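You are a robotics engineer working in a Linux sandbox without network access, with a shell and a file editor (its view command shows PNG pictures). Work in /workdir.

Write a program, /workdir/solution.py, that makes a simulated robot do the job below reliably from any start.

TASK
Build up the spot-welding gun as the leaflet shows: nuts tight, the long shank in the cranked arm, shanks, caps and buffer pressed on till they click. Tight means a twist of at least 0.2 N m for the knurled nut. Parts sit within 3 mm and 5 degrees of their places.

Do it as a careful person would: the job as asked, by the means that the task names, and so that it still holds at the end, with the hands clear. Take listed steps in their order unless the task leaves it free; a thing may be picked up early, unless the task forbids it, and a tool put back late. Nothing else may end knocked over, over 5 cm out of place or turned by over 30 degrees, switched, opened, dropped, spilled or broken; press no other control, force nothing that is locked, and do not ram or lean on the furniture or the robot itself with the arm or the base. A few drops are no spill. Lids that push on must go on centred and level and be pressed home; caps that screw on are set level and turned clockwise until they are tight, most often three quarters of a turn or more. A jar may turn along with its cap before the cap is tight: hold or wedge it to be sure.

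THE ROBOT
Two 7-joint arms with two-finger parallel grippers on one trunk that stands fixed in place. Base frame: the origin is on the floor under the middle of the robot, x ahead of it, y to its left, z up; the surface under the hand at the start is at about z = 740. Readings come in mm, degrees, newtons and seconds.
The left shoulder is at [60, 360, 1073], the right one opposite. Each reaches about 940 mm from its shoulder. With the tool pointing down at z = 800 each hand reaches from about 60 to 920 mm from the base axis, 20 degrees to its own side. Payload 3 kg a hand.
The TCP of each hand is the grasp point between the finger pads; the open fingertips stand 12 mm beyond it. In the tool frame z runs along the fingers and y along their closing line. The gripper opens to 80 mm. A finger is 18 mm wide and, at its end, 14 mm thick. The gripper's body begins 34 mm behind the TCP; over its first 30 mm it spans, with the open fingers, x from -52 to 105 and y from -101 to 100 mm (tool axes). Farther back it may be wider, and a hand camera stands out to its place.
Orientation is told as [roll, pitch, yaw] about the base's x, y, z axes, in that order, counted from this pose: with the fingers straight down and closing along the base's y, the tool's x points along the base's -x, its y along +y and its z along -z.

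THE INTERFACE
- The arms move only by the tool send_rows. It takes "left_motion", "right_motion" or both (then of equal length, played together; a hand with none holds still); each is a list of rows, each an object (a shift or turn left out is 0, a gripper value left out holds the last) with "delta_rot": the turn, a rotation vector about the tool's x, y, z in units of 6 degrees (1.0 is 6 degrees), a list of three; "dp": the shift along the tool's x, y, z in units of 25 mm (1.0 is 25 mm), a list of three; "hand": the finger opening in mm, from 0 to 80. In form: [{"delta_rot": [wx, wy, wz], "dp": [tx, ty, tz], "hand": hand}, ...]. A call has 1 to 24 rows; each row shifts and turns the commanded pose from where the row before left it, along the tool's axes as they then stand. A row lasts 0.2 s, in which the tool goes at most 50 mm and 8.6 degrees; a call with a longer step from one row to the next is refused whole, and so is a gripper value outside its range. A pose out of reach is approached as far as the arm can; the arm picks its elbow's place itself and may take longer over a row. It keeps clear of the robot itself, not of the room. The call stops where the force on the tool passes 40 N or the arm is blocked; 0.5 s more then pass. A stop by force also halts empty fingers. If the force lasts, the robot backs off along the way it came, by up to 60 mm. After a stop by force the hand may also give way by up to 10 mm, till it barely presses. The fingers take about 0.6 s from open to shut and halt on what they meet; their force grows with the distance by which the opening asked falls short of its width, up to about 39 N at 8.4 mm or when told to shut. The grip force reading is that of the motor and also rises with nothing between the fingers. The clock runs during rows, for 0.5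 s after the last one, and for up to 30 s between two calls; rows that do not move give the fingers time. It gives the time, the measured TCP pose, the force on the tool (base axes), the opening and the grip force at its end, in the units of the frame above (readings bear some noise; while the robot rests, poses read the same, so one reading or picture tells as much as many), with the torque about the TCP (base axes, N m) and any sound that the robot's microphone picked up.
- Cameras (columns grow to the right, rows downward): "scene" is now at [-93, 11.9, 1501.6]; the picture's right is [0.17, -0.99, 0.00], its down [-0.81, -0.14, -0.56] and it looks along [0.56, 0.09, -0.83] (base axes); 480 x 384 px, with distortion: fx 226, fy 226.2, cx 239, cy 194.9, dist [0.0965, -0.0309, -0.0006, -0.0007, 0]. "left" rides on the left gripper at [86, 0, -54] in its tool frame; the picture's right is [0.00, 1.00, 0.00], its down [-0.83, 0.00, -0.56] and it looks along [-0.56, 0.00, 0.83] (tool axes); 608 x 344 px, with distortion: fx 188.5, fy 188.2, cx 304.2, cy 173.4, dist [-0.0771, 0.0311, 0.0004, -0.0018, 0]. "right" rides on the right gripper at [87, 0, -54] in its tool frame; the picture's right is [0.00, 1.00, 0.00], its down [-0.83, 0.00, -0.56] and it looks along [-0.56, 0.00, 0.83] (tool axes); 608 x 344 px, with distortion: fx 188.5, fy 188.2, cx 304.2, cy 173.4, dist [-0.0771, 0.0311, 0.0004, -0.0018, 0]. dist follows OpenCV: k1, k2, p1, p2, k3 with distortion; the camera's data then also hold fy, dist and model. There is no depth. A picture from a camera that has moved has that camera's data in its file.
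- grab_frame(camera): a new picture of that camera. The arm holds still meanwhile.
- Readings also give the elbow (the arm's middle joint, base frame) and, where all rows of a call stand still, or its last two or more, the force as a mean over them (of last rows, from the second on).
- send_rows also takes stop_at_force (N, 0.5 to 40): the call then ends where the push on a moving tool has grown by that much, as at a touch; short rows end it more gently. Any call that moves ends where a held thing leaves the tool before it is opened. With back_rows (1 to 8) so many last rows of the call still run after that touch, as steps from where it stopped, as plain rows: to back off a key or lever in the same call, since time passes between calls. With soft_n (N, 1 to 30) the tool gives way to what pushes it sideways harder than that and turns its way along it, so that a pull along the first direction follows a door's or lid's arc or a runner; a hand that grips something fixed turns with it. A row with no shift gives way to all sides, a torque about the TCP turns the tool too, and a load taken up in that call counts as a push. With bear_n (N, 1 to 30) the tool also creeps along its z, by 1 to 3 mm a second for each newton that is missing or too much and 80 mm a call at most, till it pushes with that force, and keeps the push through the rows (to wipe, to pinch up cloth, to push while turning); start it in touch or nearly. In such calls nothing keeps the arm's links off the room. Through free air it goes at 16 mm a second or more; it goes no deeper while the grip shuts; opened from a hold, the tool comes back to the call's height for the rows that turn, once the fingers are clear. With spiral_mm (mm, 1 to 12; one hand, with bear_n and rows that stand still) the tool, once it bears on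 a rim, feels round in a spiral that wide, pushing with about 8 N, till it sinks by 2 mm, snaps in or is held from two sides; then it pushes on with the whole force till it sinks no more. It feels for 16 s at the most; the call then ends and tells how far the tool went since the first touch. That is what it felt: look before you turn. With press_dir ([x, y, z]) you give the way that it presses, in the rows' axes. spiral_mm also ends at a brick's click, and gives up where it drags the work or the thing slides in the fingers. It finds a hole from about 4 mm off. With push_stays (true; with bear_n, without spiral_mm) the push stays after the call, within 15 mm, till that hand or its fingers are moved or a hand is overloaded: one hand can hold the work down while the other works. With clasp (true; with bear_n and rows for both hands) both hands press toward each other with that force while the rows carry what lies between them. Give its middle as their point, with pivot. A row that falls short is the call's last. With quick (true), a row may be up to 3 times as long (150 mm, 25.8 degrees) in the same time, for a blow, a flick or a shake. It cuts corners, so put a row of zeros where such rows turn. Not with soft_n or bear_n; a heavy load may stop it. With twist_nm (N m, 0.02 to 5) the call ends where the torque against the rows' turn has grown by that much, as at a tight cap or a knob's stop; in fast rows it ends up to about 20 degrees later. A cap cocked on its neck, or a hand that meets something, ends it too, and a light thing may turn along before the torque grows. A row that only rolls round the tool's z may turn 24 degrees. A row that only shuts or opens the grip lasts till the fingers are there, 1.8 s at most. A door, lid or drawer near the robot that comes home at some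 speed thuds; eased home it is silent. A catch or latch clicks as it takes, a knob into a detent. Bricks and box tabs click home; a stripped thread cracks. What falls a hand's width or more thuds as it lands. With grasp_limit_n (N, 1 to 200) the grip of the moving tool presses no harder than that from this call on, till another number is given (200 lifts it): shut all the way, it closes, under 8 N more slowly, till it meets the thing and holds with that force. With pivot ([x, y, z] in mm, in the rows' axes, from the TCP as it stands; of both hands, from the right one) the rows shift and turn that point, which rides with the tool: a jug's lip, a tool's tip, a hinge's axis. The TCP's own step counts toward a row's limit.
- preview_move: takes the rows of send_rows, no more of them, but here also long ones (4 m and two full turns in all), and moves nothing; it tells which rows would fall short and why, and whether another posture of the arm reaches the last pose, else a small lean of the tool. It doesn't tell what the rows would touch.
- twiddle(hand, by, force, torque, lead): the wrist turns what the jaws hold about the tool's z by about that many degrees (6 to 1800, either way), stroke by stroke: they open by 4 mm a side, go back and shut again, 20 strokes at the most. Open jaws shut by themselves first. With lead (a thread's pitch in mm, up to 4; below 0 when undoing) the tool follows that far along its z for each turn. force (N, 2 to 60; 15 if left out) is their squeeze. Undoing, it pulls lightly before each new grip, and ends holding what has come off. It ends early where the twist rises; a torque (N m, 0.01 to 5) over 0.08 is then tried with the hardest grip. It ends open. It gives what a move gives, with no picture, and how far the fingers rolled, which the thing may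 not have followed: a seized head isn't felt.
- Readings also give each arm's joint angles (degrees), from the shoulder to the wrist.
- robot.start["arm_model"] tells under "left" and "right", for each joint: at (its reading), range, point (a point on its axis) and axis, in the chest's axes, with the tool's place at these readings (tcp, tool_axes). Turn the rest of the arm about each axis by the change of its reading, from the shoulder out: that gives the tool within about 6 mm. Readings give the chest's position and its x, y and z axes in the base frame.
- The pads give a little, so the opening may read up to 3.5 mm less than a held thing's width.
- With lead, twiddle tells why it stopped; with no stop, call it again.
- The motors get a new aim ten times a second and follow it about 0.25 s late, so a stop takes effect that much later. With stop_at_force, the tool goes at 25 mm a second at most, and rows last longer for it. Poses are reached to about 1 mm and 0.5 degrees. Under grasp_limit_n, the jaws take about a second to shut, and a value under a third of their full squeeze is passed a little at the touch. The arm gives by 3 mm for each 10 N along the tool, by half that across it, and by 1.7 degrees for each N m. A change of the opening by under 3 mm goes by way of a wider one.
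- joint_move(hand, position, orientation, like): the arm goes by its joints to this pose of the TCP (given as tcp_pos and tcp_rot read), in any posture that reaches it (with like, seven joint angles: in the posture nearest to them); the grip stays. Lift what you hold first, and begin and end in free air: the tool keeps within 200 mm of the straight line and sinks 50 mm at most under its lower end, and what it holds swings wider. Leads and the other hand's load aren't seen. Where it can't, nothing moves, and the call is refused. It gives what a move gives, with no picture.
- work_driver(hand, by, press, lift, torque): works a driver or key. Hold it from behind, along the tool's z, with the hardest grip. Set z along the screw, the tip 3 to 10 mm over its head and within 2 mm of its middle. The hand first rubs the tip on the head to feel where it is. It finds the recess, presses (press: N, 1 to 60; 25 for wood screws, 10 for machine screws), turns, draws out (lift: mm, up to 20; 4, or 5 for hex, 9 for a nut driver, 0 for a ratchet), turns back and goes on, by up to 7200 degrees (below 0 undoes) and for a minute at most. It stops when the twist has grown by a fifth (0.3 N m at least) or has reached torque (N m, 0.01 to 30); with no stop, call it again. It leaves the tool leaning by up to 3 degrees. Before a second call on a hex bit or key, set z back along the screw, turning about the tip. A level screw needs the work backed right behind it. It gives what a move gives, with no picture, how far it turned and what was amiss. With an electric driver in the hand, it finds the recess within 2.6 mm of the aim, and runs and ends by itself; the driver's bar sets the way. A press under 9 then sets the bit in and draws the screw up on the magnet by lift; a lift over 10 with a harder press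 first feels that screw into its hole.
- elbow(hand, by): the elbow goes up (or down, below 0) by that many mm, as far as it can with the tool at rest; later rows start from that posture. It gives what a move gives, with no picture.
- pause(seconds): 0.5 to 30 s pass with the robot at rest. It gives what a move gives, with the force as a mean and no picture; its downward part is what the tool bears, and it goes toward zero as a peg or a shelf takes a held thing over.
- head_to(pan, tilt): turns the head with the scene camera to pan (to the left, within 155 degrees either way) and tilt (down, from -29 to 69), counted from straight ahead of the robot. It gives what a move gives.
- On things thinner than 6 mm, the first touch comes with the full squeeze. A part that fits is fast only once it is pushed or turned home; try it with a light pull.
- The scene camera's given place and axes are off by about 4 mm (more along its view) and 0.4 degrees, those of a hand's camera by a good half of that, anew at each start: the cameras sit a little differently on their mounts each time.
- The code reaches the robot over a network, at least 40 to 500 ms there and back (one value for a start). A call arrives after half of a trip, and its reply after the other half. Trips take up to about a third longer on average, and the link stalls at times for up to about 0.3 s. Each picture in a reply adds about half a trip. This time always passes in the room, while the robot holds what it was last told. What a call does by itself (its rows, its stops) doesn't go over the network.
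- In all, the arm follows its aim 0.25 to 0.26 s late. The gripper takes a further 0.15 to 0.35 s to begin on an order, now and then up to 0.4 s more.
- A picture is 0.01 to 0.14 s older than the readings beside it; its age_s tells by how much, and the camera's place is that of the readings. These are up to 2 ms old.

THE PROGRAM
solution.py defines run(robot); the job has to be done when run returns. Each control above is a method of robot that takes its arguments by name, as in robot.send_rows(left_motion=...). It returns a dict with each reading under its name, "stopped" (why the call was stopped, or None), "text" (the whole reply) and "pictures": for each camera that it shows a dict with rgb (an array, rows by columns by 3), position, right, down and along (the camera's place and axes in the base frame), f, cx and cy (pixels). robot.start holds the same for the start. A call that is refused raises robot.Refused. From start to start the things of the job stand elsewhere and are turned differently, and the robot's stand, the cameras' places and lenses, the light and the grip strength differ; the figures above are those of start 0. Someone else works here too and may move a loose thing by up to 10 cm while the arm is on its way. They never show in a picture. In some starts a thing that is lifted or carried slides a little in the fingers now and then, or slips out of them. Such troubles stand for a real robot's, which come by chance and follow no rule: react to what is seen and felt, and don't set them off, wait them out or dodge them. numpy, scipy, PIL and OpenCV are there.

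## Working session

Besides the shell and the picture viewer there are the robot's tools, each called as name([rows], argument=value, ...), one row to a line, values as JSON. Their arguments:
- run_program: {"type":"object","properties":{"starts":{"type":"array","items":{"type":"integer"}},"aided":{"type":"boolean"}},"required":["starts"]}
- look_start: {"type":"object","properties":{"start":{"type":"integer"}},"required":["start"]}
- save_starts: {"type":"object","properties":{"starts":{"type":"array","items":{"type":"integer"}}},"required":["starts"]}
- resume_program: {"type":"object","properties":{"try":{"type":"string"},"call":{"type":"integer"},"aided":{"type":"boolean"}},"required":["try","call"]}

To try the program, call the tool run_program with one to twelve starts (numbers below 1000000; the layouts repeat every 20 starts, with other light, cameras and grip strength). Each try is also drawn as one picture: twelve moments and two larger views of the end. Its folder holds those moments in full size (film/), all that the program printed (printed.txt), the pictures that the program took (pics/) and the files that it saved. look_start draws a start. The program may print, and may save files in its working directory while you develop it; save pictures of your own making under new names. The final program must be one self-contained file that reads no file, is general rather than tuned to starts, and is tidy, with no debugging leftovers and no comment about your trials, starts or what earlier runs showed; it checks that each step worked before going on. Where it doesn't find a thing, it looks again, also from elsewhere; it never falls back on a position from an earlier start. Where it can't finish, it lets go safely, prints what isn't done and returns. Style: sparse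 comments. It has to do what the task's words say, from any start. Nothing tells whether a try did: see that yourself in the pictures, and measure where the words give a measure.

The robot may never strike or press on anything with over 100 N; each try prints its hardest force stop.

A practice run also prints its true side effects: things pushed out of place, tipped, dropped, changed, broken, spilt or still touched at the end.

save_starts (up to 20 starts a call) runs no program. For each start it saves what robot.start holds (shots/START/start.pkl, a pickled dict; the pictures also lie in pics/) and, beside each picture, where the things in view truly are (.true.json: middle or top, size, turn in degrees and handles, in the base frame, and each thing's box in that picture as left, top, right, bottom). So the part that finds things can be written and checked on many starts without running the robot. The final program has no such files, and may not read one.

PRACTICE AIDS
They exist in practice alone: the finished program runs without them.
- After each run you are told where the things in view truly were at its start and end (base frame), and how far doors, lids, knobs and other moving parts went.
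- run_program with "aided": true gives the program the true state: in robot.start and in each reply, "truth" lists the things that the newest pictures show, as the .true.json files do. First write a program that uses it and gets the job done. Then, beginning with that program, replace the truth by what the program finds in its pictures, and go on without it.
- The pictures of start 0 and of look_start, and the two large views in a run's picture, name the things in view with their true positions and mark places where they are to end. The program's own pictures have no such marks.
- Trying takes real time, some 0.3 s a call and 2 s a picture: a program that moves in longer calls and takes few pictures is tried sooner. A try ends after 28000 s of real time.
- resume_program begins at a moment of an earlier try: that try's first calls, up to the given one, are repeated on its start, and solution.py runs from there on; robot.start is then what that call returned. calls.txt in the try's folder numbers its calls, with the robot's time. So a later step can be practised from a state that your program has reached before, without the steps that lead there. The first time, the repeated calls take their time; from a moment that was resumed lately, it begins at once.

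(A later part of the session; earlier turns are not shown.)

```bash
cd /workdir; cat src/m_job.py src/n_hands.py src/p_fit.py
```

```text
# ---------------------------------------------------------------- getting about and keeping track

# Points of the gun frame to look at: x, y, z, the camera's distance and its swing round the point.
CALIBRATION_LOOKS = {
    'left': [(-20, -40, 35, 250, 0), (-20, -60, 35, 165, 60), (20, -20, 35, 190, -65), (-60, 0, 35, 175, 170)],
    'right': [(120, -40, 35, 250, 0), (60, -70, 35, 170, -55), (180, 0, 35, 200, 70), (300, 0, 35, 170, -170)],
}
SURVEY_LOOKS = {
    'left': [(-230, 90, 0, 230, 0), (-450, 80, 0, 240, 0), (-470, -150, 0, 240, 0), (-250, -150, 0, 230, 0), (-40, -210, 0, 230, 0)],
    'right': [(240, 150, 0, 220, 0), (450, 130, 0, 230, 0), (480, -80, 0, 230, 0), (330, -60, 0, 190, 0), (430, -270, 0, 230, 0),
              (260, -230, 0, 220, 0), (100, -190, 0, 220, 0)],
}


class Unfinished(Exception):
    pass


class Station:
    """The two arms, and what they have seen of the bench."""

    def __init__(self, robot):
        self.robot = robot
        self.arms = [Arm(robot, 'left'), Arm(robot, 'right')]
        self.bench = None

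    def park(self, arm):
        goal = tool_pose((310, 540 * arm.side, 1040), -10 * arm.side)
        if not arm.parked:
            path = route(self.bench, arm, goal, arm.gap) if self.bench else eased(arm.arc(arm.aim, goal), 42)
            arm.parked = arm.send(path)

    def travel(self, arm, goal, gap=None):
        """Takes the arm to the goal, with the other out of the way. Without a gap the fingers stay as they are."""
        self.park(self.arms[arm is self.arms[0]])
        arm.parked = False
        for _ in range(2):
            path = route(self.bench, arm, goal, max(arm.gap, gap or 0))
            rising = len(list(itertools.takewhile(lambda T: norm((T - arm.aim)[:2, 3]) < 0.1 < (T - arm.aim)[2, 3], path)))
            arrived = arm.send(path[:rising]) and self.raise_elbow(arm) and arm.send(path[rising:], gap)
            if arrived and norm((arm.pose - goal)[:3, 3]) < 8:
                return True
            if arm.load and arm.gap < arm.load.width - 5:
                return False
            arm.aim = arm.pose if not arrived else arm.aim
        arm.mishaps.append(goal)
        return False

    def raise_elbow(self, arm):
        if abs(arm.joints[2]) > 45:
            aim = arm.aim
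            arm.call('elbow', by=300)
            arm.aim = aim
        return True

    def look_at(self, arm, point, distance, swing=0):
        pose = vantage(self.bench, arm, point, distance, swing)[1]
        return [arm.look()] if pose is not None and self.travel(arm, pose, 80) else []

    def tour(self, arm, looks, extra_swing=0):
        return [view for *point, distance, swing in looks
                for view in self.look_at(arm, apply(self.bench.gun, point), distance, swing + extra_swing)]

    def look_round(self, point, distance, swings):
        arm = min(self.arms, key=lambda a: vantage(self.bench, a, point, distance)[0] + a.parked / 2 + norm(point - a.shoulder) / 300)
        return [view for swing in swings for view in self.look_at(arm, point, distance, swing)]

    def survey(self):
        for arm in self.arms:
            self.park(arm)
        scene = View(self.robot.grab_frame(camera='scene')['pictures']['scene'])
        scene.balance = bench_colour([scene])
        self.bench = Bench(*find_fixtures([scene]))
        bench, views = self.bench, []
        for arm in self.arms[::-1]:
            own = self.tour(arm, CALIBRATION_LOOKS[arm.name] + SURVEY_LOOKS[arm.name])
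            arm.balance = bench_colour(own)
            for view in own:
                view.balance = arm.balance
            if not views:
                bench.gun, bench.tray = closer_pose(own, GUN_PROBES, bench.gun), closer_pose(own, TRAY_PROBES, bench.tray)
            _, gun, tray = calibrate(own, bench.gun, bench.tray)
            arm.mount, gun, tray = calibrate(own, best_of_neighbours(own[:4], GUN, gun), tray, (4, 3, 2, 1.5, 1.5))
            if views:
                arm.rebase(bench.gun[:3, 3] - gun[:3, 3], own)
            else:
                bench.gun, bench.tray = gun, tray
            views += own
        bench.leaflet = fit(views, LEAFLET, closer_pose(views, LEAFLET_PROBES, bench.leaflet), (9, 9, 0, 0, 0, 3), (8, 5, 3, 2),
                            [(GUN, bench.gun)])
        bench.outline = bench_outline(views)
        bench.parts = identify(bench, views, KIT, bench.gun[:3, 3], 800)

    def missing(self):
        return list((collections.Counter(KIT) - collections.Counter(p.name for p in self.bench.parts)).elements())

    def review(self, views, centre, reach, sure):
        """Forgets the loose parts that are no longer where they were, and looks for all that are missing."""
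        bench = self.bench
        loose, bench.parts = bench.loose(), [p for p in bench.parts if p.step]
        for view in views:
            view.expect(bench.things())
        for part in loose:
            near = [v for v in nearest_views(views, part.centre, 3) if norm(v.eye - part.centre) < 280]
            if len(near) < 2 or refined(near, part.name, part.pose, 3)[1] > 0.3:
                bench.parts.append(part)
        if self.missing():
            for part in identify(bench, views, self.missing(), centre, reach, 112, sure):
                part.just_found = True
                bench.parts.append(part)

    def search(self, name, point):
        """Looks for a missing part round the point, then ever wider."""
        count = self.missing().count(name)
        views = self.look_round(point, 170, (0, 75, -75))
        self.review(views, point, 130, 0.5)
        if self.missing().count(name) == count:
            for angle in range(0, 360, 72):
                views += self.look_round(point + 110 * across(angle), 190, (angle / 2 - 72,))
            self.review(views, point, 240, 0.5)
        for swing in (0, 70):
            if self.missing().count(name) == count:
                for arm in self.arms:
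                    views += self.tour(arm, SURVEY_LOOKS[arm.name] + CALIBRATION_LOOKS[arm.name][1:], swing)
                self.review(views, self.bench.gun[:3, 3], 800, 0)

    def find_again(self, part):
        self.bench.parts.remove(part)
        self.search(part.name, np.r_[part.centre[:2], min(part.centre[2], BENCH_LEVEL + 35)])

    def glance(self, arm, without=None):
        return arm.look().expect(self.bench.things(without))

    def register(self, view, step):
        """Corrects the arm's readings by how the gun looks from here, and measures what the step's part sits on."""
        bench = self.bench
        view.expect(bench.things())
        gun = fit([view], GUN, bench.gun, (1, 1, 0.5, 0, 0, 0), (3, 2, 1.5, 1.5))
        view.arm.rebase(bench.gun[:3, 3] - gun[:3, 3], [view])
        if step.host != 'gun':
            host = bench.fitted(step.host)
            view.expect(bench.things(host))
            bench.move_host(host, fit([view], host.shape, host.pose, (0.5, 0.5, 0, 0, 0, 1.5), (5, 3, 2, 1.5), about=host.pose))


# ---------------------------------------------------------------- taking, sliding and setting down

HOVER = 45


def gone_by(part, pose):
    return norm(apply(pose, part.shape.centre) - part.centre)


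def approach(station, arm, part, tool, gap):
    """Goes over a loose part and looks at it. Gives the tool's pose as corrected by the look, or None."""
    if not station.travel(arm, shift(0, 0, HOVER) @ tool, gap):
        return None
    pose, quality = refined([station.glance(arm, part)], part.name, part.pose, 3)
    trusted, part.just_found = part.just_found, False
    if quality > 0.4 and gone_by(part, pose) < 5:
        tool, part.pose = pose @ inv(part.pose) @ tool, pose
    elif not trusted:
        return station.find_again(part)
    return tool


def take(station, grip):
    arm, part = grip.arm, grip.part
    tool = approach(station, arm, part, grip.tool, grip.opening)
    if tool is None:
        return False
    over = shift(0, 0, 18) @ tool
    if arm.feel(over[:3, 3] - arm.aim[:3, 3], 6, 5) < 3 and arm.line(over):
        arm.settle(over, 0.7)
        if arm.feel(-18 * Z, 6) < 3:
            arm.grip(0)
            if -4.5 < arm.gap - grip.width < 3:
                view = station.glance(arm, part)
                pose = view.tool @ grip.held
                pose[2, 3] += part.centre[2] - apply(pose, part.shape.centre)[2]
                seen, grip.quality = refined([view], part.name, pose, 2)
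                part.pose = seen if grip.quality > 0.25 else pose
                grip.held, arm.load = inv(view.tool) @ part.pose, grip
                return True
            arm.grip(grip.opening)
    arm.mishaps.append(tool)
    arm.nudge(HOVER * Z)
    station.find_again(part)
    return False


def let_go(arm, room=7):
    grip, arm.load = arm.load, None
    grip.part.pose = arm.pose @ grip.held
    arm.grip(grip.width + room)
    arm.nudge(35 * Z)


def still_held(station, arm):
    """If the part has slipped out of the fingers, looks for it below."""
    if arm.gap > arm.load.width - 5:
        return True
    part, arm.load = arm.load.part, None
    part.pose = arm.pose @ shift(-part.shape.centre)
    station.find_again(part)
    return False


def check_hold(station, view, grip):
    """Measures how the part sits in the fingers now, and tells whether that is sure."""
    part = grip.part
    view.expect(station.bench.things(part))
    part.pose = view.tool @ grip.held
    pose, quality = refined([view], part.name, part.pose, 1)
    if gone_by(part, pose) > 1.2 or quality < 0.8 * grip.quality:
        pinch, options = view.tool @ shift(0, 0, 7), []
        for slide, tip in itertools.product((0, 3, 6, 10), (0, 12, -12)):
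            guess = shift(0, 0, -slide) @ pinch @ turn(Y, tip) @ inv(pinch) @ part.pose
            guess = fit([view], part.shape, guess, (1, 0.5, 2.5, 0.5, 5, 0.5), (5, 3, 2, 1.5), about=pinch)
            options.append((match([view], part.shape, guess) - slide / 200 - abs(tip) / 200, guess))
        best = max(options, key=lambda o: o[0])
        if best[0] > quality + 0.05:
            quality, pose = best
    if quality < 0.35 * grip.quality:
        return False
    part.pose, grip.held = pose, inv(view.tool) @ pose
    return True


def set_down(station, arm, target):
    """Puts the held part on a free spot, the right way up if it can, and looks how it came to lie."""
    grip, bench = arm.load, station.bench
    part = grip.part
    cost, pose, rest = best_set_down(bench, station.arms, grip, grip.held, target,
                                     lambda: min(onward_cost(bench, station.arms, part, target), 40))
    if pose is None:
        pose = rest = anywhere(bench, station.arms, grip)
    arrived = station.travel(arm, shift(0, 0, 22) @ pose @ inv(grip.held))
    if still_held(station, arm):
        arm.feel(-25 * Z if arrived else (BENCH_LEVEL - arm.pose[2, 3]) * Z, 3, 2)
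        let_go(arm, 12)
        station.find_again(part)


def drag(station, part, arm, tool, move):
    tool = approach(station, arm, part, tool, 2)
    if tool is not None:
        arm.line(shift(0, 0, 15) @ tool)
        if abs(arm.feel(-21 * Z, 4) - 6) < 4.5:
            arm.nudge(move[:3, 3], step=8, bear_n=6, press_dir=(-arm.aim[2, :3]).tolist())
            part.pose = move @ part.pose
        else:
            arm.mishaps.append(tool)
        arm.nudge(HOVER * Z)
        station.find_again(part)


# ---------------------------------------------------------------- fitting the parts

PITCH = 1.25
THREAD = 7.6
RUN_IN = 9


def bring(station, arm, step):
    """Carries the held part to just before its seat. Gives its pose when seated and how far over that to let go."""
    grip, bench = arm.load, station.bench
    for _ in range(3):
        target = bench.seat(step)
        _, pose, drop = best_way_in(grip, grip.held, target, bench.obstacles(target[:3, 3], 330, grip.part))
        if pose is None:
            break
        spin, entry = inv(target) @ pose, shift(0, 0, step.slide + RUN_IN)
        planned = pose @ entry @ inv(grip.held)
        if not station.travel(arm, shift(0, 0, 15) @ planned):
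            break
        view = arm.look()
        grip.part.pose = view.tool @ grip.held
        station.register(view, step)
        if not check_hold(station, view, grip):
            arm.mishaps.append(pose @ inv(grip.held))
            break
        pose = bench.seat(step) @ spin
        before = pose @ entry @ inv(grip.held)
        if norm(rotvec(inv(planned) @ before)) < 4:
            arm.line(shift(0, 0, 12) @ before)
            if arm.feel(-12 * Z) > 2:
                break
            arm.settle(before, 0.8, grip.held[:3, 3], pose[:3, 2])
            return pose, drop
    return None, 0


def push_on(arm, step, pose, drop):
    """Slides the held part onto its seat, feeling round where it sticks, and tells whether it got there."""
    axis, held, click = pose[:3, 2], arm.load.held, step.fixing == 'click'
    home = THREAD if step.fixing == 'screw' else drop
    goal = pose @ shift(0, 0, home - (0 if drop else 3)) @ inv(held)

    def left():
        return (arm.pose @ held - pose)[:3, 3] @ axis - home

    def done(within):
        return 'snap' in arm.sounds if click else left() < within

    arm.sounds = ''
    if step.name in ROUND:
        arm.steer(goal, held[:3, 3], axis, 5, 2)
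    else:
        # A long part tips in the fingers when it is forced, so it is tried lightly at several spots.
        for offset in [0 * X] + [1.1 * across(angle) for angle in (0, 180, 90, 270, 45, 225, 135, 315)]:
            arm.steer(shift(offset) @ goal, held[:3, 3], axis, 2.5)
            if done(5):
                break
            arm.nudge(4 * axis)
    if not click and not done(2.5):
        arm.feel(-(left() + 2) * axis, 10, 2)
    for width in (3, 3, 5):
        if done(4.5) or left() < -8:
            break
        arm.send([arm.aim] * 3, bear_n=25 if click else 8, spiral_mm=width, press_dir=(-axis @ arm.aim[:3, :3]).tolist())
        if click and not done(0) and left() < 4:
            arm.feel(-12 * axis, 32, 1.5)
    return done(4.5) and left() > -8 and norm(sideways((arm.pose @ held - pose)[:3, 3], axis)) < 4.5


def line_up_link(bench, arm, pose):
    """With the small bush in the link hole, swings the cranked arm till the hole is over the cylinder's eye."""
    crank = bench.fitted('cranked arm')
    pivot = crank.pose[:3, 3]
    swing = turned_about(np.eye(4), pivot, Z, wrap(heading(apply(bench.gun, (*LINK, 0)) - pivot) - heading(pose[:3, 3] - pivot)))
    if norm(rotvec(swing)) < 0.8:
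        return pose
    arm.settle(shift((swing @ pose - pose)[:3, 3]) @ arm.pose, 0.6)
    bench.move_host(crank, swing @ crank.pose)
    return swing @ pose


def height_seen(views, part, seated, slide):
    """How far up its axis from the seat the pictures show the part, and how well it fits there."""
    options = []
    for height in np.arange(0, slide + 4, 4):
        pose = fit(views, part.shape, seated @ shift(0, 0, height), (0.3, 0.3, 2, 0, 0, 0), (3, 2, 1.5), about=seated)
        options.append((match(views, part.shape, pose) + 0.05 * (height == 0), (inv(seated) @ pose)[2, 3]))
    return max(options)[::-1]


def inspect(station, arm, part, step, seated, expected=0):
    """Checks that the part is on its seat; if not, it counts as loose again."""
    views = [station.glance(arm, part)]
    height, quality = height_seen(views, part, seated, step.slide)
    if abs(height - expected) > 2.5 or quality < 0.3:
        more = station.look_round(apply(seated, part.shape.centre), 130, (60, -60))
        views += [view.expect(station.bench.things(part)) for view in more]
        height, quality = height_seen(views, part, seated, step.slide)
    part.pose = seated @ shift(0, 0, height)
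    if quality < 0.2:
        station.find_again(part)
    return quality >= 0.2 and abs(height - expected) <= 3


def widest_sweep(arm, around, top):
    """The tool's place for turning a nut with this top, and the yaws between which the open fingers have room."""
    yaws = arm.polar(shift(top))[1] - 45 * arm.side + np.arange(-140, 141, 5)
    best = None, [0]
    for bite in (9, 6.5, 4.5, 3.5):
        place = top + (12 - bite) * Z
        free = [around.clearance(hand_bulk(34), tool_pose(place, yaw)) > 1.3 and arm.strain(tool_pose(place, yaw)) < 1 for yaw in yaws]
        sweep = max(([yaws[i] for i in group] for ok, group in itertools.groupby(range(len(yaws)), free.__getitem__) if ok),
                    key=len, default=[])
        if len(sweep) > 1.5 * len(best[1]):
            best = place, sweep
    return best[0], best[1][-1], best[1][0]


def roll_to(arm, yaw, pace=23, **options):
    start, angle = arm.aim, arm.polar(arm.aim)[2] - yaw
    count = int(abs(angle) / pace) + 1
    return arm.send([start @ turn(Z, angle * (i + 1) / count) for i in range(count)], **options)


def tighten(station, nut, step):
    """Runs the nut down its stud stroke by stroke, and pulls it up with the full grip. Gives the arm that did it."""
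    bench = station.bench

    def top(turned):
        return apply(bench.seat(step), (0, 0, 14.6 + max(THREAD - turned / 360 * PITCH, 0)))

    around = bench.obstacles(top(0), 300, nut)
    arm = min(station.arms, key=lambda a: effort(a, tool_pose(top(2000), a.polar(shift(top(0)))[1])) + a.parked / 2)
    turned, twist_wanted = 0, 0.28
    there = stiff = tight = False
    for _ in range(40):
        place, start, end = widest_sweep(arm, around, top(turned + 280))
        if place is None:
            break
        if not there or not end - 3 < arm.polar(arm.aim)[2] < start + 3:
            if not station.travel(arm, tool_pose(place + 22 * Z, start), 34):
                break
            station.register(arm.look(), step)
            place[:2], there = top(0)[:2], True
            arm.feel(place + Z - arm.aim[:3, 3])
            arm.settle(tool_pose(place + Z, start), 0.6)
        else:
            roll_to(arm, start)
            arm.line(tool_pose(place + Z, start))
        arm.send([arm.aim, shift(-Z) @ arm.aim], 0 if stiff else 19)
        if abs(arm.gap - 24.3) > 2.7:
            break
        if stiff:
            tight, stiff = not roll_to(arm, max(end, start - 46), 2, twist_nm=twist_wanted), False
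            twist_wanted = max(twist_wanted - 0.035, 0.21)
        else:
            stiff = not roll_to(arm, end, twist_nm=0.15)
            twist_wanted = twist_wanted if stiff else 0.28
        turned += start - arm.polar(arm.pose)[2]
        arm.send([arm.aim], 34)
        if tight:
            break
    arm.grip(34)
    arm.nudge(35 * Z)
    return arm if tight else None


def fit_part(station, arm, step):
    part, bench = arm.load.part, station.bench
    for _ in range(2):
        pose, drop = bring(station, arm, step)
        if pose is None or push_on(arm, step, pose, drop):
            break
        failed, pose = pose, None
        arm.feel(max(step.slide + RUN_IN - (inv(failed) @ arm.pose @ arm.load.held)[2, 3], 1) * failed[:3, 2], 15)
        arm.mishaps.append(failed @ inv(arm.load.held))
        if arm.gap < arm.load.width - 5:
            break
    if pose is None:
        if still_held(station, arm):
            set_down(station, arm, bench.seat(step))
        return False
    if step.name == 'small bush':
        pose = line_up_link(bench, arm, pose)
    let_go(arm)
    if step.fixing == 'screw':
        arm = tighten(station, part, step)
        if arm is None:
            station.find_again(part)
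            return False
    if not inspect(station, arm, part, step, pose):
        return False
    part.step, part.pose = step, pose if part.name in TWO_WAY else bench.seat(step)
    return True


def build(station, step):
    bench = station.bench
    for _ in range(10):
        target = bench.seat(step)
        if not bench.loose(step.name):
            station.search(step.name, bench.tray[:3, 3])
        if not bench.loose(step.name):
            raise Unfinished(f'the {step.name} is nowhere to be seen')
        cost, action = choose(bench, station.arms, bench.loose(step.name), target)
        if cost == np.inf:
            raise Unfinished(f'the hands cannot get at the {step.name}')
        if action[0] == 'drag':
            drag(station, *action[1:])
        elif take(station, action[1]):
            if action[0] == 'relay':
                set_down(station, action[1].arm, target)
            elif fit_part(station, action[1].arm, step):
                return
    raise Unfinished(f'the {step.name} would not go on')


def run(robot):
    station, to_do = Station(robot), list(STEPS)
    try:
        station.survey()
        while to_do:
            build(station, to_do[0])
            to_do.pop(0)
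    except (Unfinished, robot.Refused) as trouble:
        print(f'Stopped: {trouble}. Not fitted: {", ".join(step.name for step in to_do)}.')
    for arm in station.arms:
        if arm.load:
            arm.feel((BENCH_LEVEL - arm.pose[2, 3]) * Z, 3)
            let_go(arm)
        station.park(arm)
```

```bash
cd /workdir; cat hook.py dev.py sub.py lg.py sp.py build.sh; ls runs runs/* | head -120
```

```text
import pickle,time,traceback,sys
np.set_printoptions(precision=1,suppress=True,linewidth=170)
LOG=open('log.txt','w'); T0=time.time(); SP=[None]; ITEMS={}; QUIET=[0]
def log(*a): print(*a,file=LOG,flush=True)
def r1(v): return str(np.round(np.asarray(v,float),1).tolist()).replace(', ',' ')
class Spy:
    def __init__(s,r): s.r=r; s.start=r.start; s.Refused=r.Refused; s.n=0; s.pics=0; s.clock=0; SP[0]=s
    def __getattr__(s,name):
        def f(**k):
            o=getattr(s.r,name)(**k); s.n+=1
            if name!='grab_frame':
                h=k.get('hand') or ('left' if 'left_motion' in k else 'right'); s.clock=o['clock']
                extra={a:str(b)[:200] for a,b in o.items() if not a.startswith(('left','right','chest','head','text','pictures','clock','stops so','truth','stopped in','arm_model')) and b}
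                extra.update({a:str(b)[:200] for a,b in o.items() if a.startswith(('the left','the right')) and b})
                log(f"    [{s.n}] {h[0]} {name if name!='send_rows' else len(k[h+'_motion'])} {({a:b for a,b in k.items() if 'motion' not in a and a not in('hand','press_dir')}) or ''} t{o['clock']} {o[h+'_tcp_pos']} r{o[h+'_tcp_rot']} F{o[h+'_force']} M{o[h+'_moment']} gap {o[h+'_finger_gap']} gf {o[h+'_gripper_force']} q{[round(q) for q in o[h+'_joint angles']]} {extra or ''}".replace(', ',' '))
            else: s.last=o['pictures'][k['camera']]; s.truth=o.get('truth') or []; s.truth=s.truth.get('things',[]) if isinstance(s.truth,dict) else s.truth
            if name=='grab_frame' and k['camera']=='scene': pickle.dump(s.last,open(f'scene{s.n}.pkl','wb'))
            return o
        return f
_look=Arm.look
def look(self):
    v=_look(self); r=self.robot; r.pics+=1; v.number=r.pics; log(f'    [{r.n}] pic {r.pics} {self.name}')
    pic=dict(r.last); pic['rgb']=cv2.imencode('.jpg',np.asarray(pic['rgb'],np.uint8),[1,97,cv2.IMWRITE_JPEG_SAMPLING_FACTOR,cv2.IMWRITE_JPEG_SAMPLING_FACTOR_444])[1]
    b=ST[0].bench
    pickle.dump(dict(truth=r.truth,pic=pic,arm=self.name,tool=v.tool,gap=self.gap,mount=self.mount,bias=self.bias.copy(),balance=self.balance,bench=state(ST[0]) if b.outline else None),open(f'p{r.pics:03d}.pkl','wb'))
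    return v
Arm.look=look
ST=[None]
def state(st): return dict(gun=st.bench.gun,tray=st.bench.tray,leaflet=st.bench.leaflet,outline=st.bench.outline.points,parts=[(p.name,p.pose,0,p.step is not None) for p in st.bench.parts],arms={a.name:(a.mount,a.bias,a.balance) for a in st.arms},load={a.name:(a.load.part.name,a.load.held) for a in st.arms if a.load})
def wrap_(owner,name,before=None,after=None,quiet=False):
    f=getattr(owner,name) if owner else globals()[name]
    def g(*a,**k):
        c=before(*a,**k) if before else None
        QUIET[0]+=quiet
        try: o=f(*a,**k)
        finally: QUIET[0]-=quiet
        if after: after(o,c,*a,**k)
        return o
    if owner: setattr(owner,name,g)
    else: globals()[name]=g
def desc(g): return '%s%d/%d y%d'%(g.arm.name[0].upper(),np.degrees(np.arcsin(g.tool[2,0])),np.degrees(np.arcsin(g.tool[2,1])),heading(g.tool[:3,1])-90)
def tru(name,T):
    c=apply(T,SHAPES[name].centre); w=name.split()
    ts=[t for t in getattr(SP[0],'truth',[]) if 'centre' in t and all(x in t['name'].split() for x in w)]
    if not ts: return ''
    t=min(ts,key=lambda t:norm(t['centre']-c)); return ' <T%s t%d%s>'%(r1(t['centre']-c),t.get('tilt',0),'' if name in ROUND else ' y%.0f'%wrap(t['yaw']-heading(T[:3,0]),180))
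def pd(p): return '%s %s t%d'%(p.name,r1(p.centre),angle_between(p.pose[:3,2],Z))+tru(p.name,p.pose)
def keep(views,name,T):
    for v in views: ITEMS.setdefault(v.number,[]).append((name,T,v.T))
    pickle.dump(ITEMS,open('items.pkl','wb'))
def _sv(o,c,st): pickle.dump(state(st),open('survey.pkl','wb')); log('SURVEY gun',r1(st.bench.gun[:3,3]),'missing',st.missing(),'cpu',round(time.process_time()))
wrap_(Station,'survey',lambda st:ST.__setitem__(0,st),_sv,True)
wrap_(None,'build',lambda st,s:log(f'STEP {[x is s for x in STEPS].index(True)} {s.name} t{SP[0].clock} pic{SP[0].pics}'))
wrap_(None,'choose',lambda *a:time.process_time(),lambda o,c,*a:log(' choose %.1f'%o[0],o[1] and o[1][0],o[1] and (desc(o[1][1])+' '+pd(o[1][1].part) if o[1][0]!='drag' else r1(o[1][4][:2,3])),'%.0fs'%(time.process_time()-c)))
def _rf(o,c,views,name,T,doubt):
    if not QUIET[0]: keep(views,name,o[0]); log('  %s p%d q%.2f off'%(sys._getframe(2).f_code.co_name,views[0].number,o[1]),r1(apply(o[0],SHAPES[name].centre)-apply(T,SHAPES[name].centre)),'%.1f'%rotvec(o[0]@inv(T))[2],tru(name,o[0]))
wrap_(None,'refined',None,_rf)
wrap_(Station,'review',lambda st,*a:list(st.bench.parts),lambda o,c,st,views,*a:log(' !review',len(views),'last p%d'%views[-1].number,'forgot',[pd(p) for p in c if p not in st.bench.parts],'found',[pd(p) for p in st.bench.parts if p not in c],'missing',st.missing()),True)
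wrap_(Station,'search',lambda st,n,p:log(' !search',n,r1(p)))
wrap_(Station,'travel',None,lambda o,c,st,a,g,*x:o or log(' !travel failed',a.name,r1(g[:3,3]),r1(a.pose[:3,3]),a.reply['stopped']))
def _rg(o,c,st,v,s):
    hp=st.bench.gun if s.host=='gun' else st.bench.fitted(s.host).pose; h=inv(st.bench.gun)@hp
    if s.host!='gun': keep([v],s.host,hp)
    log('  register p%d'%v.number,r1(v.arm.bias-c),'' if s.host=='gun' else 'host %s %.1f'%(r1(h[:3,3]),heading(h[:3,0])))
wrap_(Station,'register',lambda st,v,s:v.arm.bias,_rg)
def _ch(o,c,st,v,g):
    d=inv(c)@g.held; keep([v],g.part.name,v.tool@g.held); m=norm(apply(g.held,g.part.shape.centre)-apply(c,g.part.shape.centre))
    if not o or m>1.2: log(' !hold',o,r1(apply(g.held,g.part.shape.centre)-apply(c,g.part.shape.centre)),r1(rotvec(g.held@inv(c))),tru(g.part.name,v.tool@g.held))
wrap_(None,'check_hold',lambda st,v,g:g.held,_ch)
wrap_(None,'take',None,lambda o,c,st,g:log('  take gap %.1f/%.1f'%(g.arm.gap,g.width)) if o else log(' !take failed'))
wrap_(None,'bring',None,lambda o,c,st,a,s:o[0] is None and log(' !bring failed gap',a.gap))
def _po(o,c,a,s,pose,drop):
    e=(a.pose@a.load.held-pose)[:3,3]@ST[0].bench.gun[:3,:3]
    log('  push' if o else ' !push failed','calls',SP[0].n-c,'at',r1(e),'drop',drop,'pecks',len(PECK),'spirals',SPI[0],a.sounds,'pitch %.0f'%angle_between(a.pose[:3,2],-Z)); SPI[0]=0; PECK.clear()
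SPI=[0]; PECK=[]
wrap_(Arm,'send',lambda a,p,g=None,**k:SPI.__setitem__(0,SPI[0]+('spiral_mm' in k)))
wrap_(None,'push_on',lambda *a:SP[0].n,_po)
def _hs(o,c,views,part,seated,slide): keep(views,part.name,seated@shift(0,0,o[0])); log('  seen' if len(views)==1 else ' !seen',[v.number for v in views],'h%.1f q%.2f'%o,tru(part.name,seated))
wrap_(None,'height_seen',None,_hs)
TURN=[]
def _rt(o,c,a,yaw,pace=23,**k):
    if k: TURN.append('%d%s'%(c-a.polar(a.pose)[2],('' if o else '*')+('' if pace>3 else '#%.2f'%a.reply[a.name+'_moment'][2])))
wrap_(None,'roll_to',lambda a,*x,**k:a.polar(a.aim)[2],_rt)
wrap_(None,'tighten',lambda *a:TURN.clear(),lambda o,c,*a:log('  tighten' if o else ' !tighten failed',o and o.name,sum(int(t.split('*')[0].split('#')[0]) for t in TURN),' '.join(TURN[-4:]),len(TURN)))
wrap_(Arm,'steer',None,lambda o,c,*a:PECK.append(1))
wrap_(None,'set_down',lambda *a:log(' !set_down'))
_run=run
def run(robot):
    r=Spy(robot)
    try: _run(r)
    except Exception: log(traceback.format_exc()); print(traceback.format_exc()[-600:])
    log(*s)
import glob as _g,pickle,json,sys,time
for _f in sorted(_g.glob('/workdir/src/[a-y]_*.py')): exec(compile(open(_f).read(),_f,'exec'))
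from tl import load,save,sheet,zoom,gam,pk,grid
np.set_printoptions(precision=2,suppress=True,linewidth=170)
def overlay(view,items,s=4,box=None,others=(),g=0.7,pad=14):
    pts=[]
    for shape,T in items:
        idx=seen_edges(view,shape,T,others,5000); pts.append(view.project(apply(T,shape.P[idx])))
    allp=np.vstack(pts)
    if box is None:
        if not len(allp): return np.zeros((10,10,3),np.uint8)
        box=np.r_[np.maximum(allp.min(0)-pad,0),np.minimum(allp.max(0)+pad,view.size)].astype(int)
    im=gam(zoom(np.clip(view.img,0,255).astype(np.uint8),s,list(box)),g)
    for k,uv in enumerate(pts):
        for p in (uv-box[:2]+.5)*s-.5: cv2.circle(im,(int(p[0]*8),int(p[1]*8)),8,[(0,255,0),(0,255,255),(255,0,255),(255,255,0)][k%4],-1,cv2.LINE_AA,3)
    return im
def lastrun(): return sorted(_g.glob('/workdir/runs/0*'))[-1].split('/')[-1]
def kept(run,i):
    tag,d,gap,items=pk(run,i); v=View.__new__(View); v.__dict__.update(d); v.img=v.img.astype(np.float32)
    v.masks=[(hand_shape(round(gap)+1),v.tool)]; return tag,v,items
def show(run,ids=None,cols=4,s=3,box=(224,130,384,290),name='v/a.png'):
    ids=ids or range(1,1+len(_g.glob(f'/workdir/runs/{run}/p[0-9]*.pkl'))); ims=[];lab=[]
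    for i in ids:
        tag,v,items=kept(run,i); ims.append(overlay(v,[(SHAPES[n],T) for n,T in items],s,np.array(box))); lab.append(f'{i} {tag}')
    sheet(ims,cols,name,lab)
class FakeArm:
    def __init__(s,n): s.name=n; s.mount=np.eye(4); s.bias=np.zeros(3); s.balance=None
def rec(run,i,raw=False):
    d=pickle.load(open(f'/workdir/runs/{run}/p{i:03d}.pkl','rb')); pic=dict(d['pic']); pic['rgb']=cv2.imdecode(pic['rgb'],1)
    pic['position']=np.array(pic['position'])+d['bias']
    v=View(pic,d['mount']); v.tool=d['tool']; v.gap=d['gap']; v.masks=[(hand_shape(round(d['gap'])+1),v.tool)]; v.hand=d['arm']; v.balance=d['balance']; v.number=i
    return v
def npics(run): return len(_g.glob(f'/workdir/runs/{run}/p[0-9]*.pkl'))
def restore(run,i):
    "the bench as the program knew it at picture i (0: after the survey)"
    d=pickle.load(open(f'/workdir/runs/{run}/survey.pkl','rb')) if not i else pickle.load(open(f'/workdir/runs/{run}/p{i:03d}.pkl','rb'))['bench']
    b=Bench(d['gun'],d['tray'],d['leaflet']); b.outline=Solid(d['outline'],edges=False); b.parts=[]; b.load=d.get('load')
    for n,T,_,f in d['parts']:
        p=Part(n,T); b.parts.append(p)
        if f: p.step=min((s for s in STEPS if s.name==n),key=lambda s:norm((b.gun@({'gun':np.eye(4),'straight arm':STEPS[0].seat,'cranked arm':STEPS[6].seat}[s.host])@s.seat-T)[:3,3]))
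    return b
def shots(run,ids,s=3,cols=4,box=None,name='v/a.png',g=0.7,size=(160,140),plain=False):
    "crops with the poses that the program fitted"
    I=pickle.load(open(f'/workdir/runs/{run}/items.pkl','rb')); ims=[]
    for i in ids:
        v=rec(run,i); it=I.get(i,[])[-2:]
        if it: v.T=it[-1][2]
        c=v.project(apply(it[-1][1],SHAPES[it[-1][0]].centre)) if it else v.size/2
        lo=np.clip(c-np.array(size)/2,0,v.size-size).astype(int); bx=np.array(box) if box else np.r_[lo,lo+size]
        ims.append(overlay(v,[(SHAPES[n],T) for n,T,_ in it],s,bx,g=g) if it and not plain else gam(zoom(np.clip(v.img,0,255).astype(np.uint8),s,list(bx)),g))
    sheet(ims,cols,name,[str(i) for i in ids])
def sub(f,a,b):
    f='/workdir/'+f; t=open(f).read(); assert t.count(a)==1,(f,a,t.count(a)); open(f,'w').write(t.replace(a,b))
def between(f,a,z,b):
    f='/workdir/'+f; t=open(f).read(); assert t.count(a)==1,(f,a,t.count(a)); i=t.index(a); j=t.index(z,i+1) if z else len(t); open(f,'w').write(t[:i]+b+t[j:])
"python lg.py RUNPREFIX [a] : trouble lines only;  python lg.py RUN STEP [v] : one step in full"
import sys,glob,re
fs=sorted(glob.glob(f'/workdir/runs/{sys.argv[1]}*/log.txt'))
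for f in fs:
    L=open(f).read().split('\n'); step=None; shown=None; a=sys.argv[2:]
    if a and a[0][0].isdigit():
        ks=[int(x) for x in a[0].split(',')]
        for l in L:
            if l.startswith('STEP'): step=int(l.split()[1])
            if step in ks and (len(a)>1 or not l.startswith('    [')):
                l=re.sub(r"the force on the tool changed by as much as was asked[^\"]*","touch",l).replace("; the commanded pose is now the measured one","")
                print(re.sub(r"'stopped': .stopped in ","",l)[:330])
        continue
    print('==',f.split('/')[-2])
    tb=False
    for l in L:
        if l.startswith('STEP'): step=l
        tb=(tb or l.startswith('Traceback')) and not l.startswith('END')
        if tb: continue
        if l.startswith((' !','SURVEY','END')) or (l.startswith(' choose') and ' fit ' not in l) or (a and not l.startswith(('    [','STEP'))):
            if step!=shown and not l.startswith('END'): print(step); shown=step
            print(l[:230])
    if any(l.startswith('Traceback') for l in L): print('\n'.join([l for l in L if l.strip()][-8:-1]))
    if not any(l.startswith('END') for l in L): print('... at',step)
"raw calls of the insertions of a step: python sp.py RUN STEP"
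import sys,glob,re
for spec in sys.argv[1:]:
    run,k=spec.split(':'); f=glob.glob(f'/workdir/runs/{run}*/log.txt')[0]; step=None; buf=[]; print('--',spec)
    for l in open(f).read().split('\n'):
        if l.startswith('STEP'): step=l.split()[1]
        if step!=k: continue
        if l.startswith('  check_hold'): buf=[]
        buf.append(l)
        if l.startswith(('  push',' !push')):
            i=[j for j,b in enumerate(buf) if 'stop_at_force' in b]; i=max(0,len(buf)-int(__import__('os').environ.get('N',8)))
            for b in buf[i:]:
                b=re.sub(r"the force on the tool changed by as much as was asked[^\"]*","touch",b).replace("; the commanded pose is now the measured one","")
                b=re.sub(r"'stopped': .stopped in row \d+ \(\w+ hand\): ","",b); b=re.sub(r" gf [\d.]+ q\[[^]]*\]| t[\d.]+","",b); b=b.replace("'stop_at_force'","saf").replace("it sank and bears again or is held from two sides","sank")
                print(b.strip()[:300])
cat src/[a-y]_*.py > solution.py; [ "$1" = final ] || cat hook.py $1 >> solution.py; python -m py_compile solution.py && wc -l solution.py
runs:
002_start5
003_start0
004_start0
005_start0
006_start0
007_start0
008_start0
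009_start0
009_start2
009_start5
009_start7
010_start1
010_start10
010_start11
010_start3
010_start4
010_start6
010_start8
010_start9
011_start0
011_start1
011_start4
011_start6
012_start12
012_start13
012_start14
012_start15
012_start16
012_start17
012_start18
012_start19
f0
f2

runs/002_start5:
pics

runs/003_start0:
calls.txt
film.png
printed.txt
solution.py

runs/004_start0:
calls.txt
film.png
p001.pkl
p002.pkl
p003.pkl
p004.pkl
p005.pkl
p006.pkl
p007.pkl
p008.pkl
p009.pkl
p010.pkl
p011.pkl
p012.pkl
p013.pkl
p014.pkl
p015.pkl
p016.pkl
p017.pkl
p018.pkl
p019.pkl
p020.pkl
p021.pkl
p022.pkl
p023.pkl
p024.pkl
p025.pkl
p026.pkl
p027.pkl
p028.pkl
p029.pkl
p030.pkl
p031.pkl
p032.pkl
p033.pkl
p034.pkl
p035.pkl
p036.pkl
p037.pkl
p038.pkl
p039.pkl
p040.pkl
p041.pkl
p042.pkl
p043.pkl
p044.pkl
p045.pkl
p046.pkl
p047.pkl
p048.pkl
p049.pkl
p050.pkl
p051.pkl
p052.pkl
p053.pkl
printed.txt
solution.py

runs/005_start0:
calls.txt
film.png
p001.pkl
p002.pkl
p003.pkl
p004.pkl
p005.pkl
p006.pkl
p007.pkl
p008.pkl
p009.pkl
p010.pkl
p011.pkl
p012.pkl
p013.pkl
p014.pkl
```

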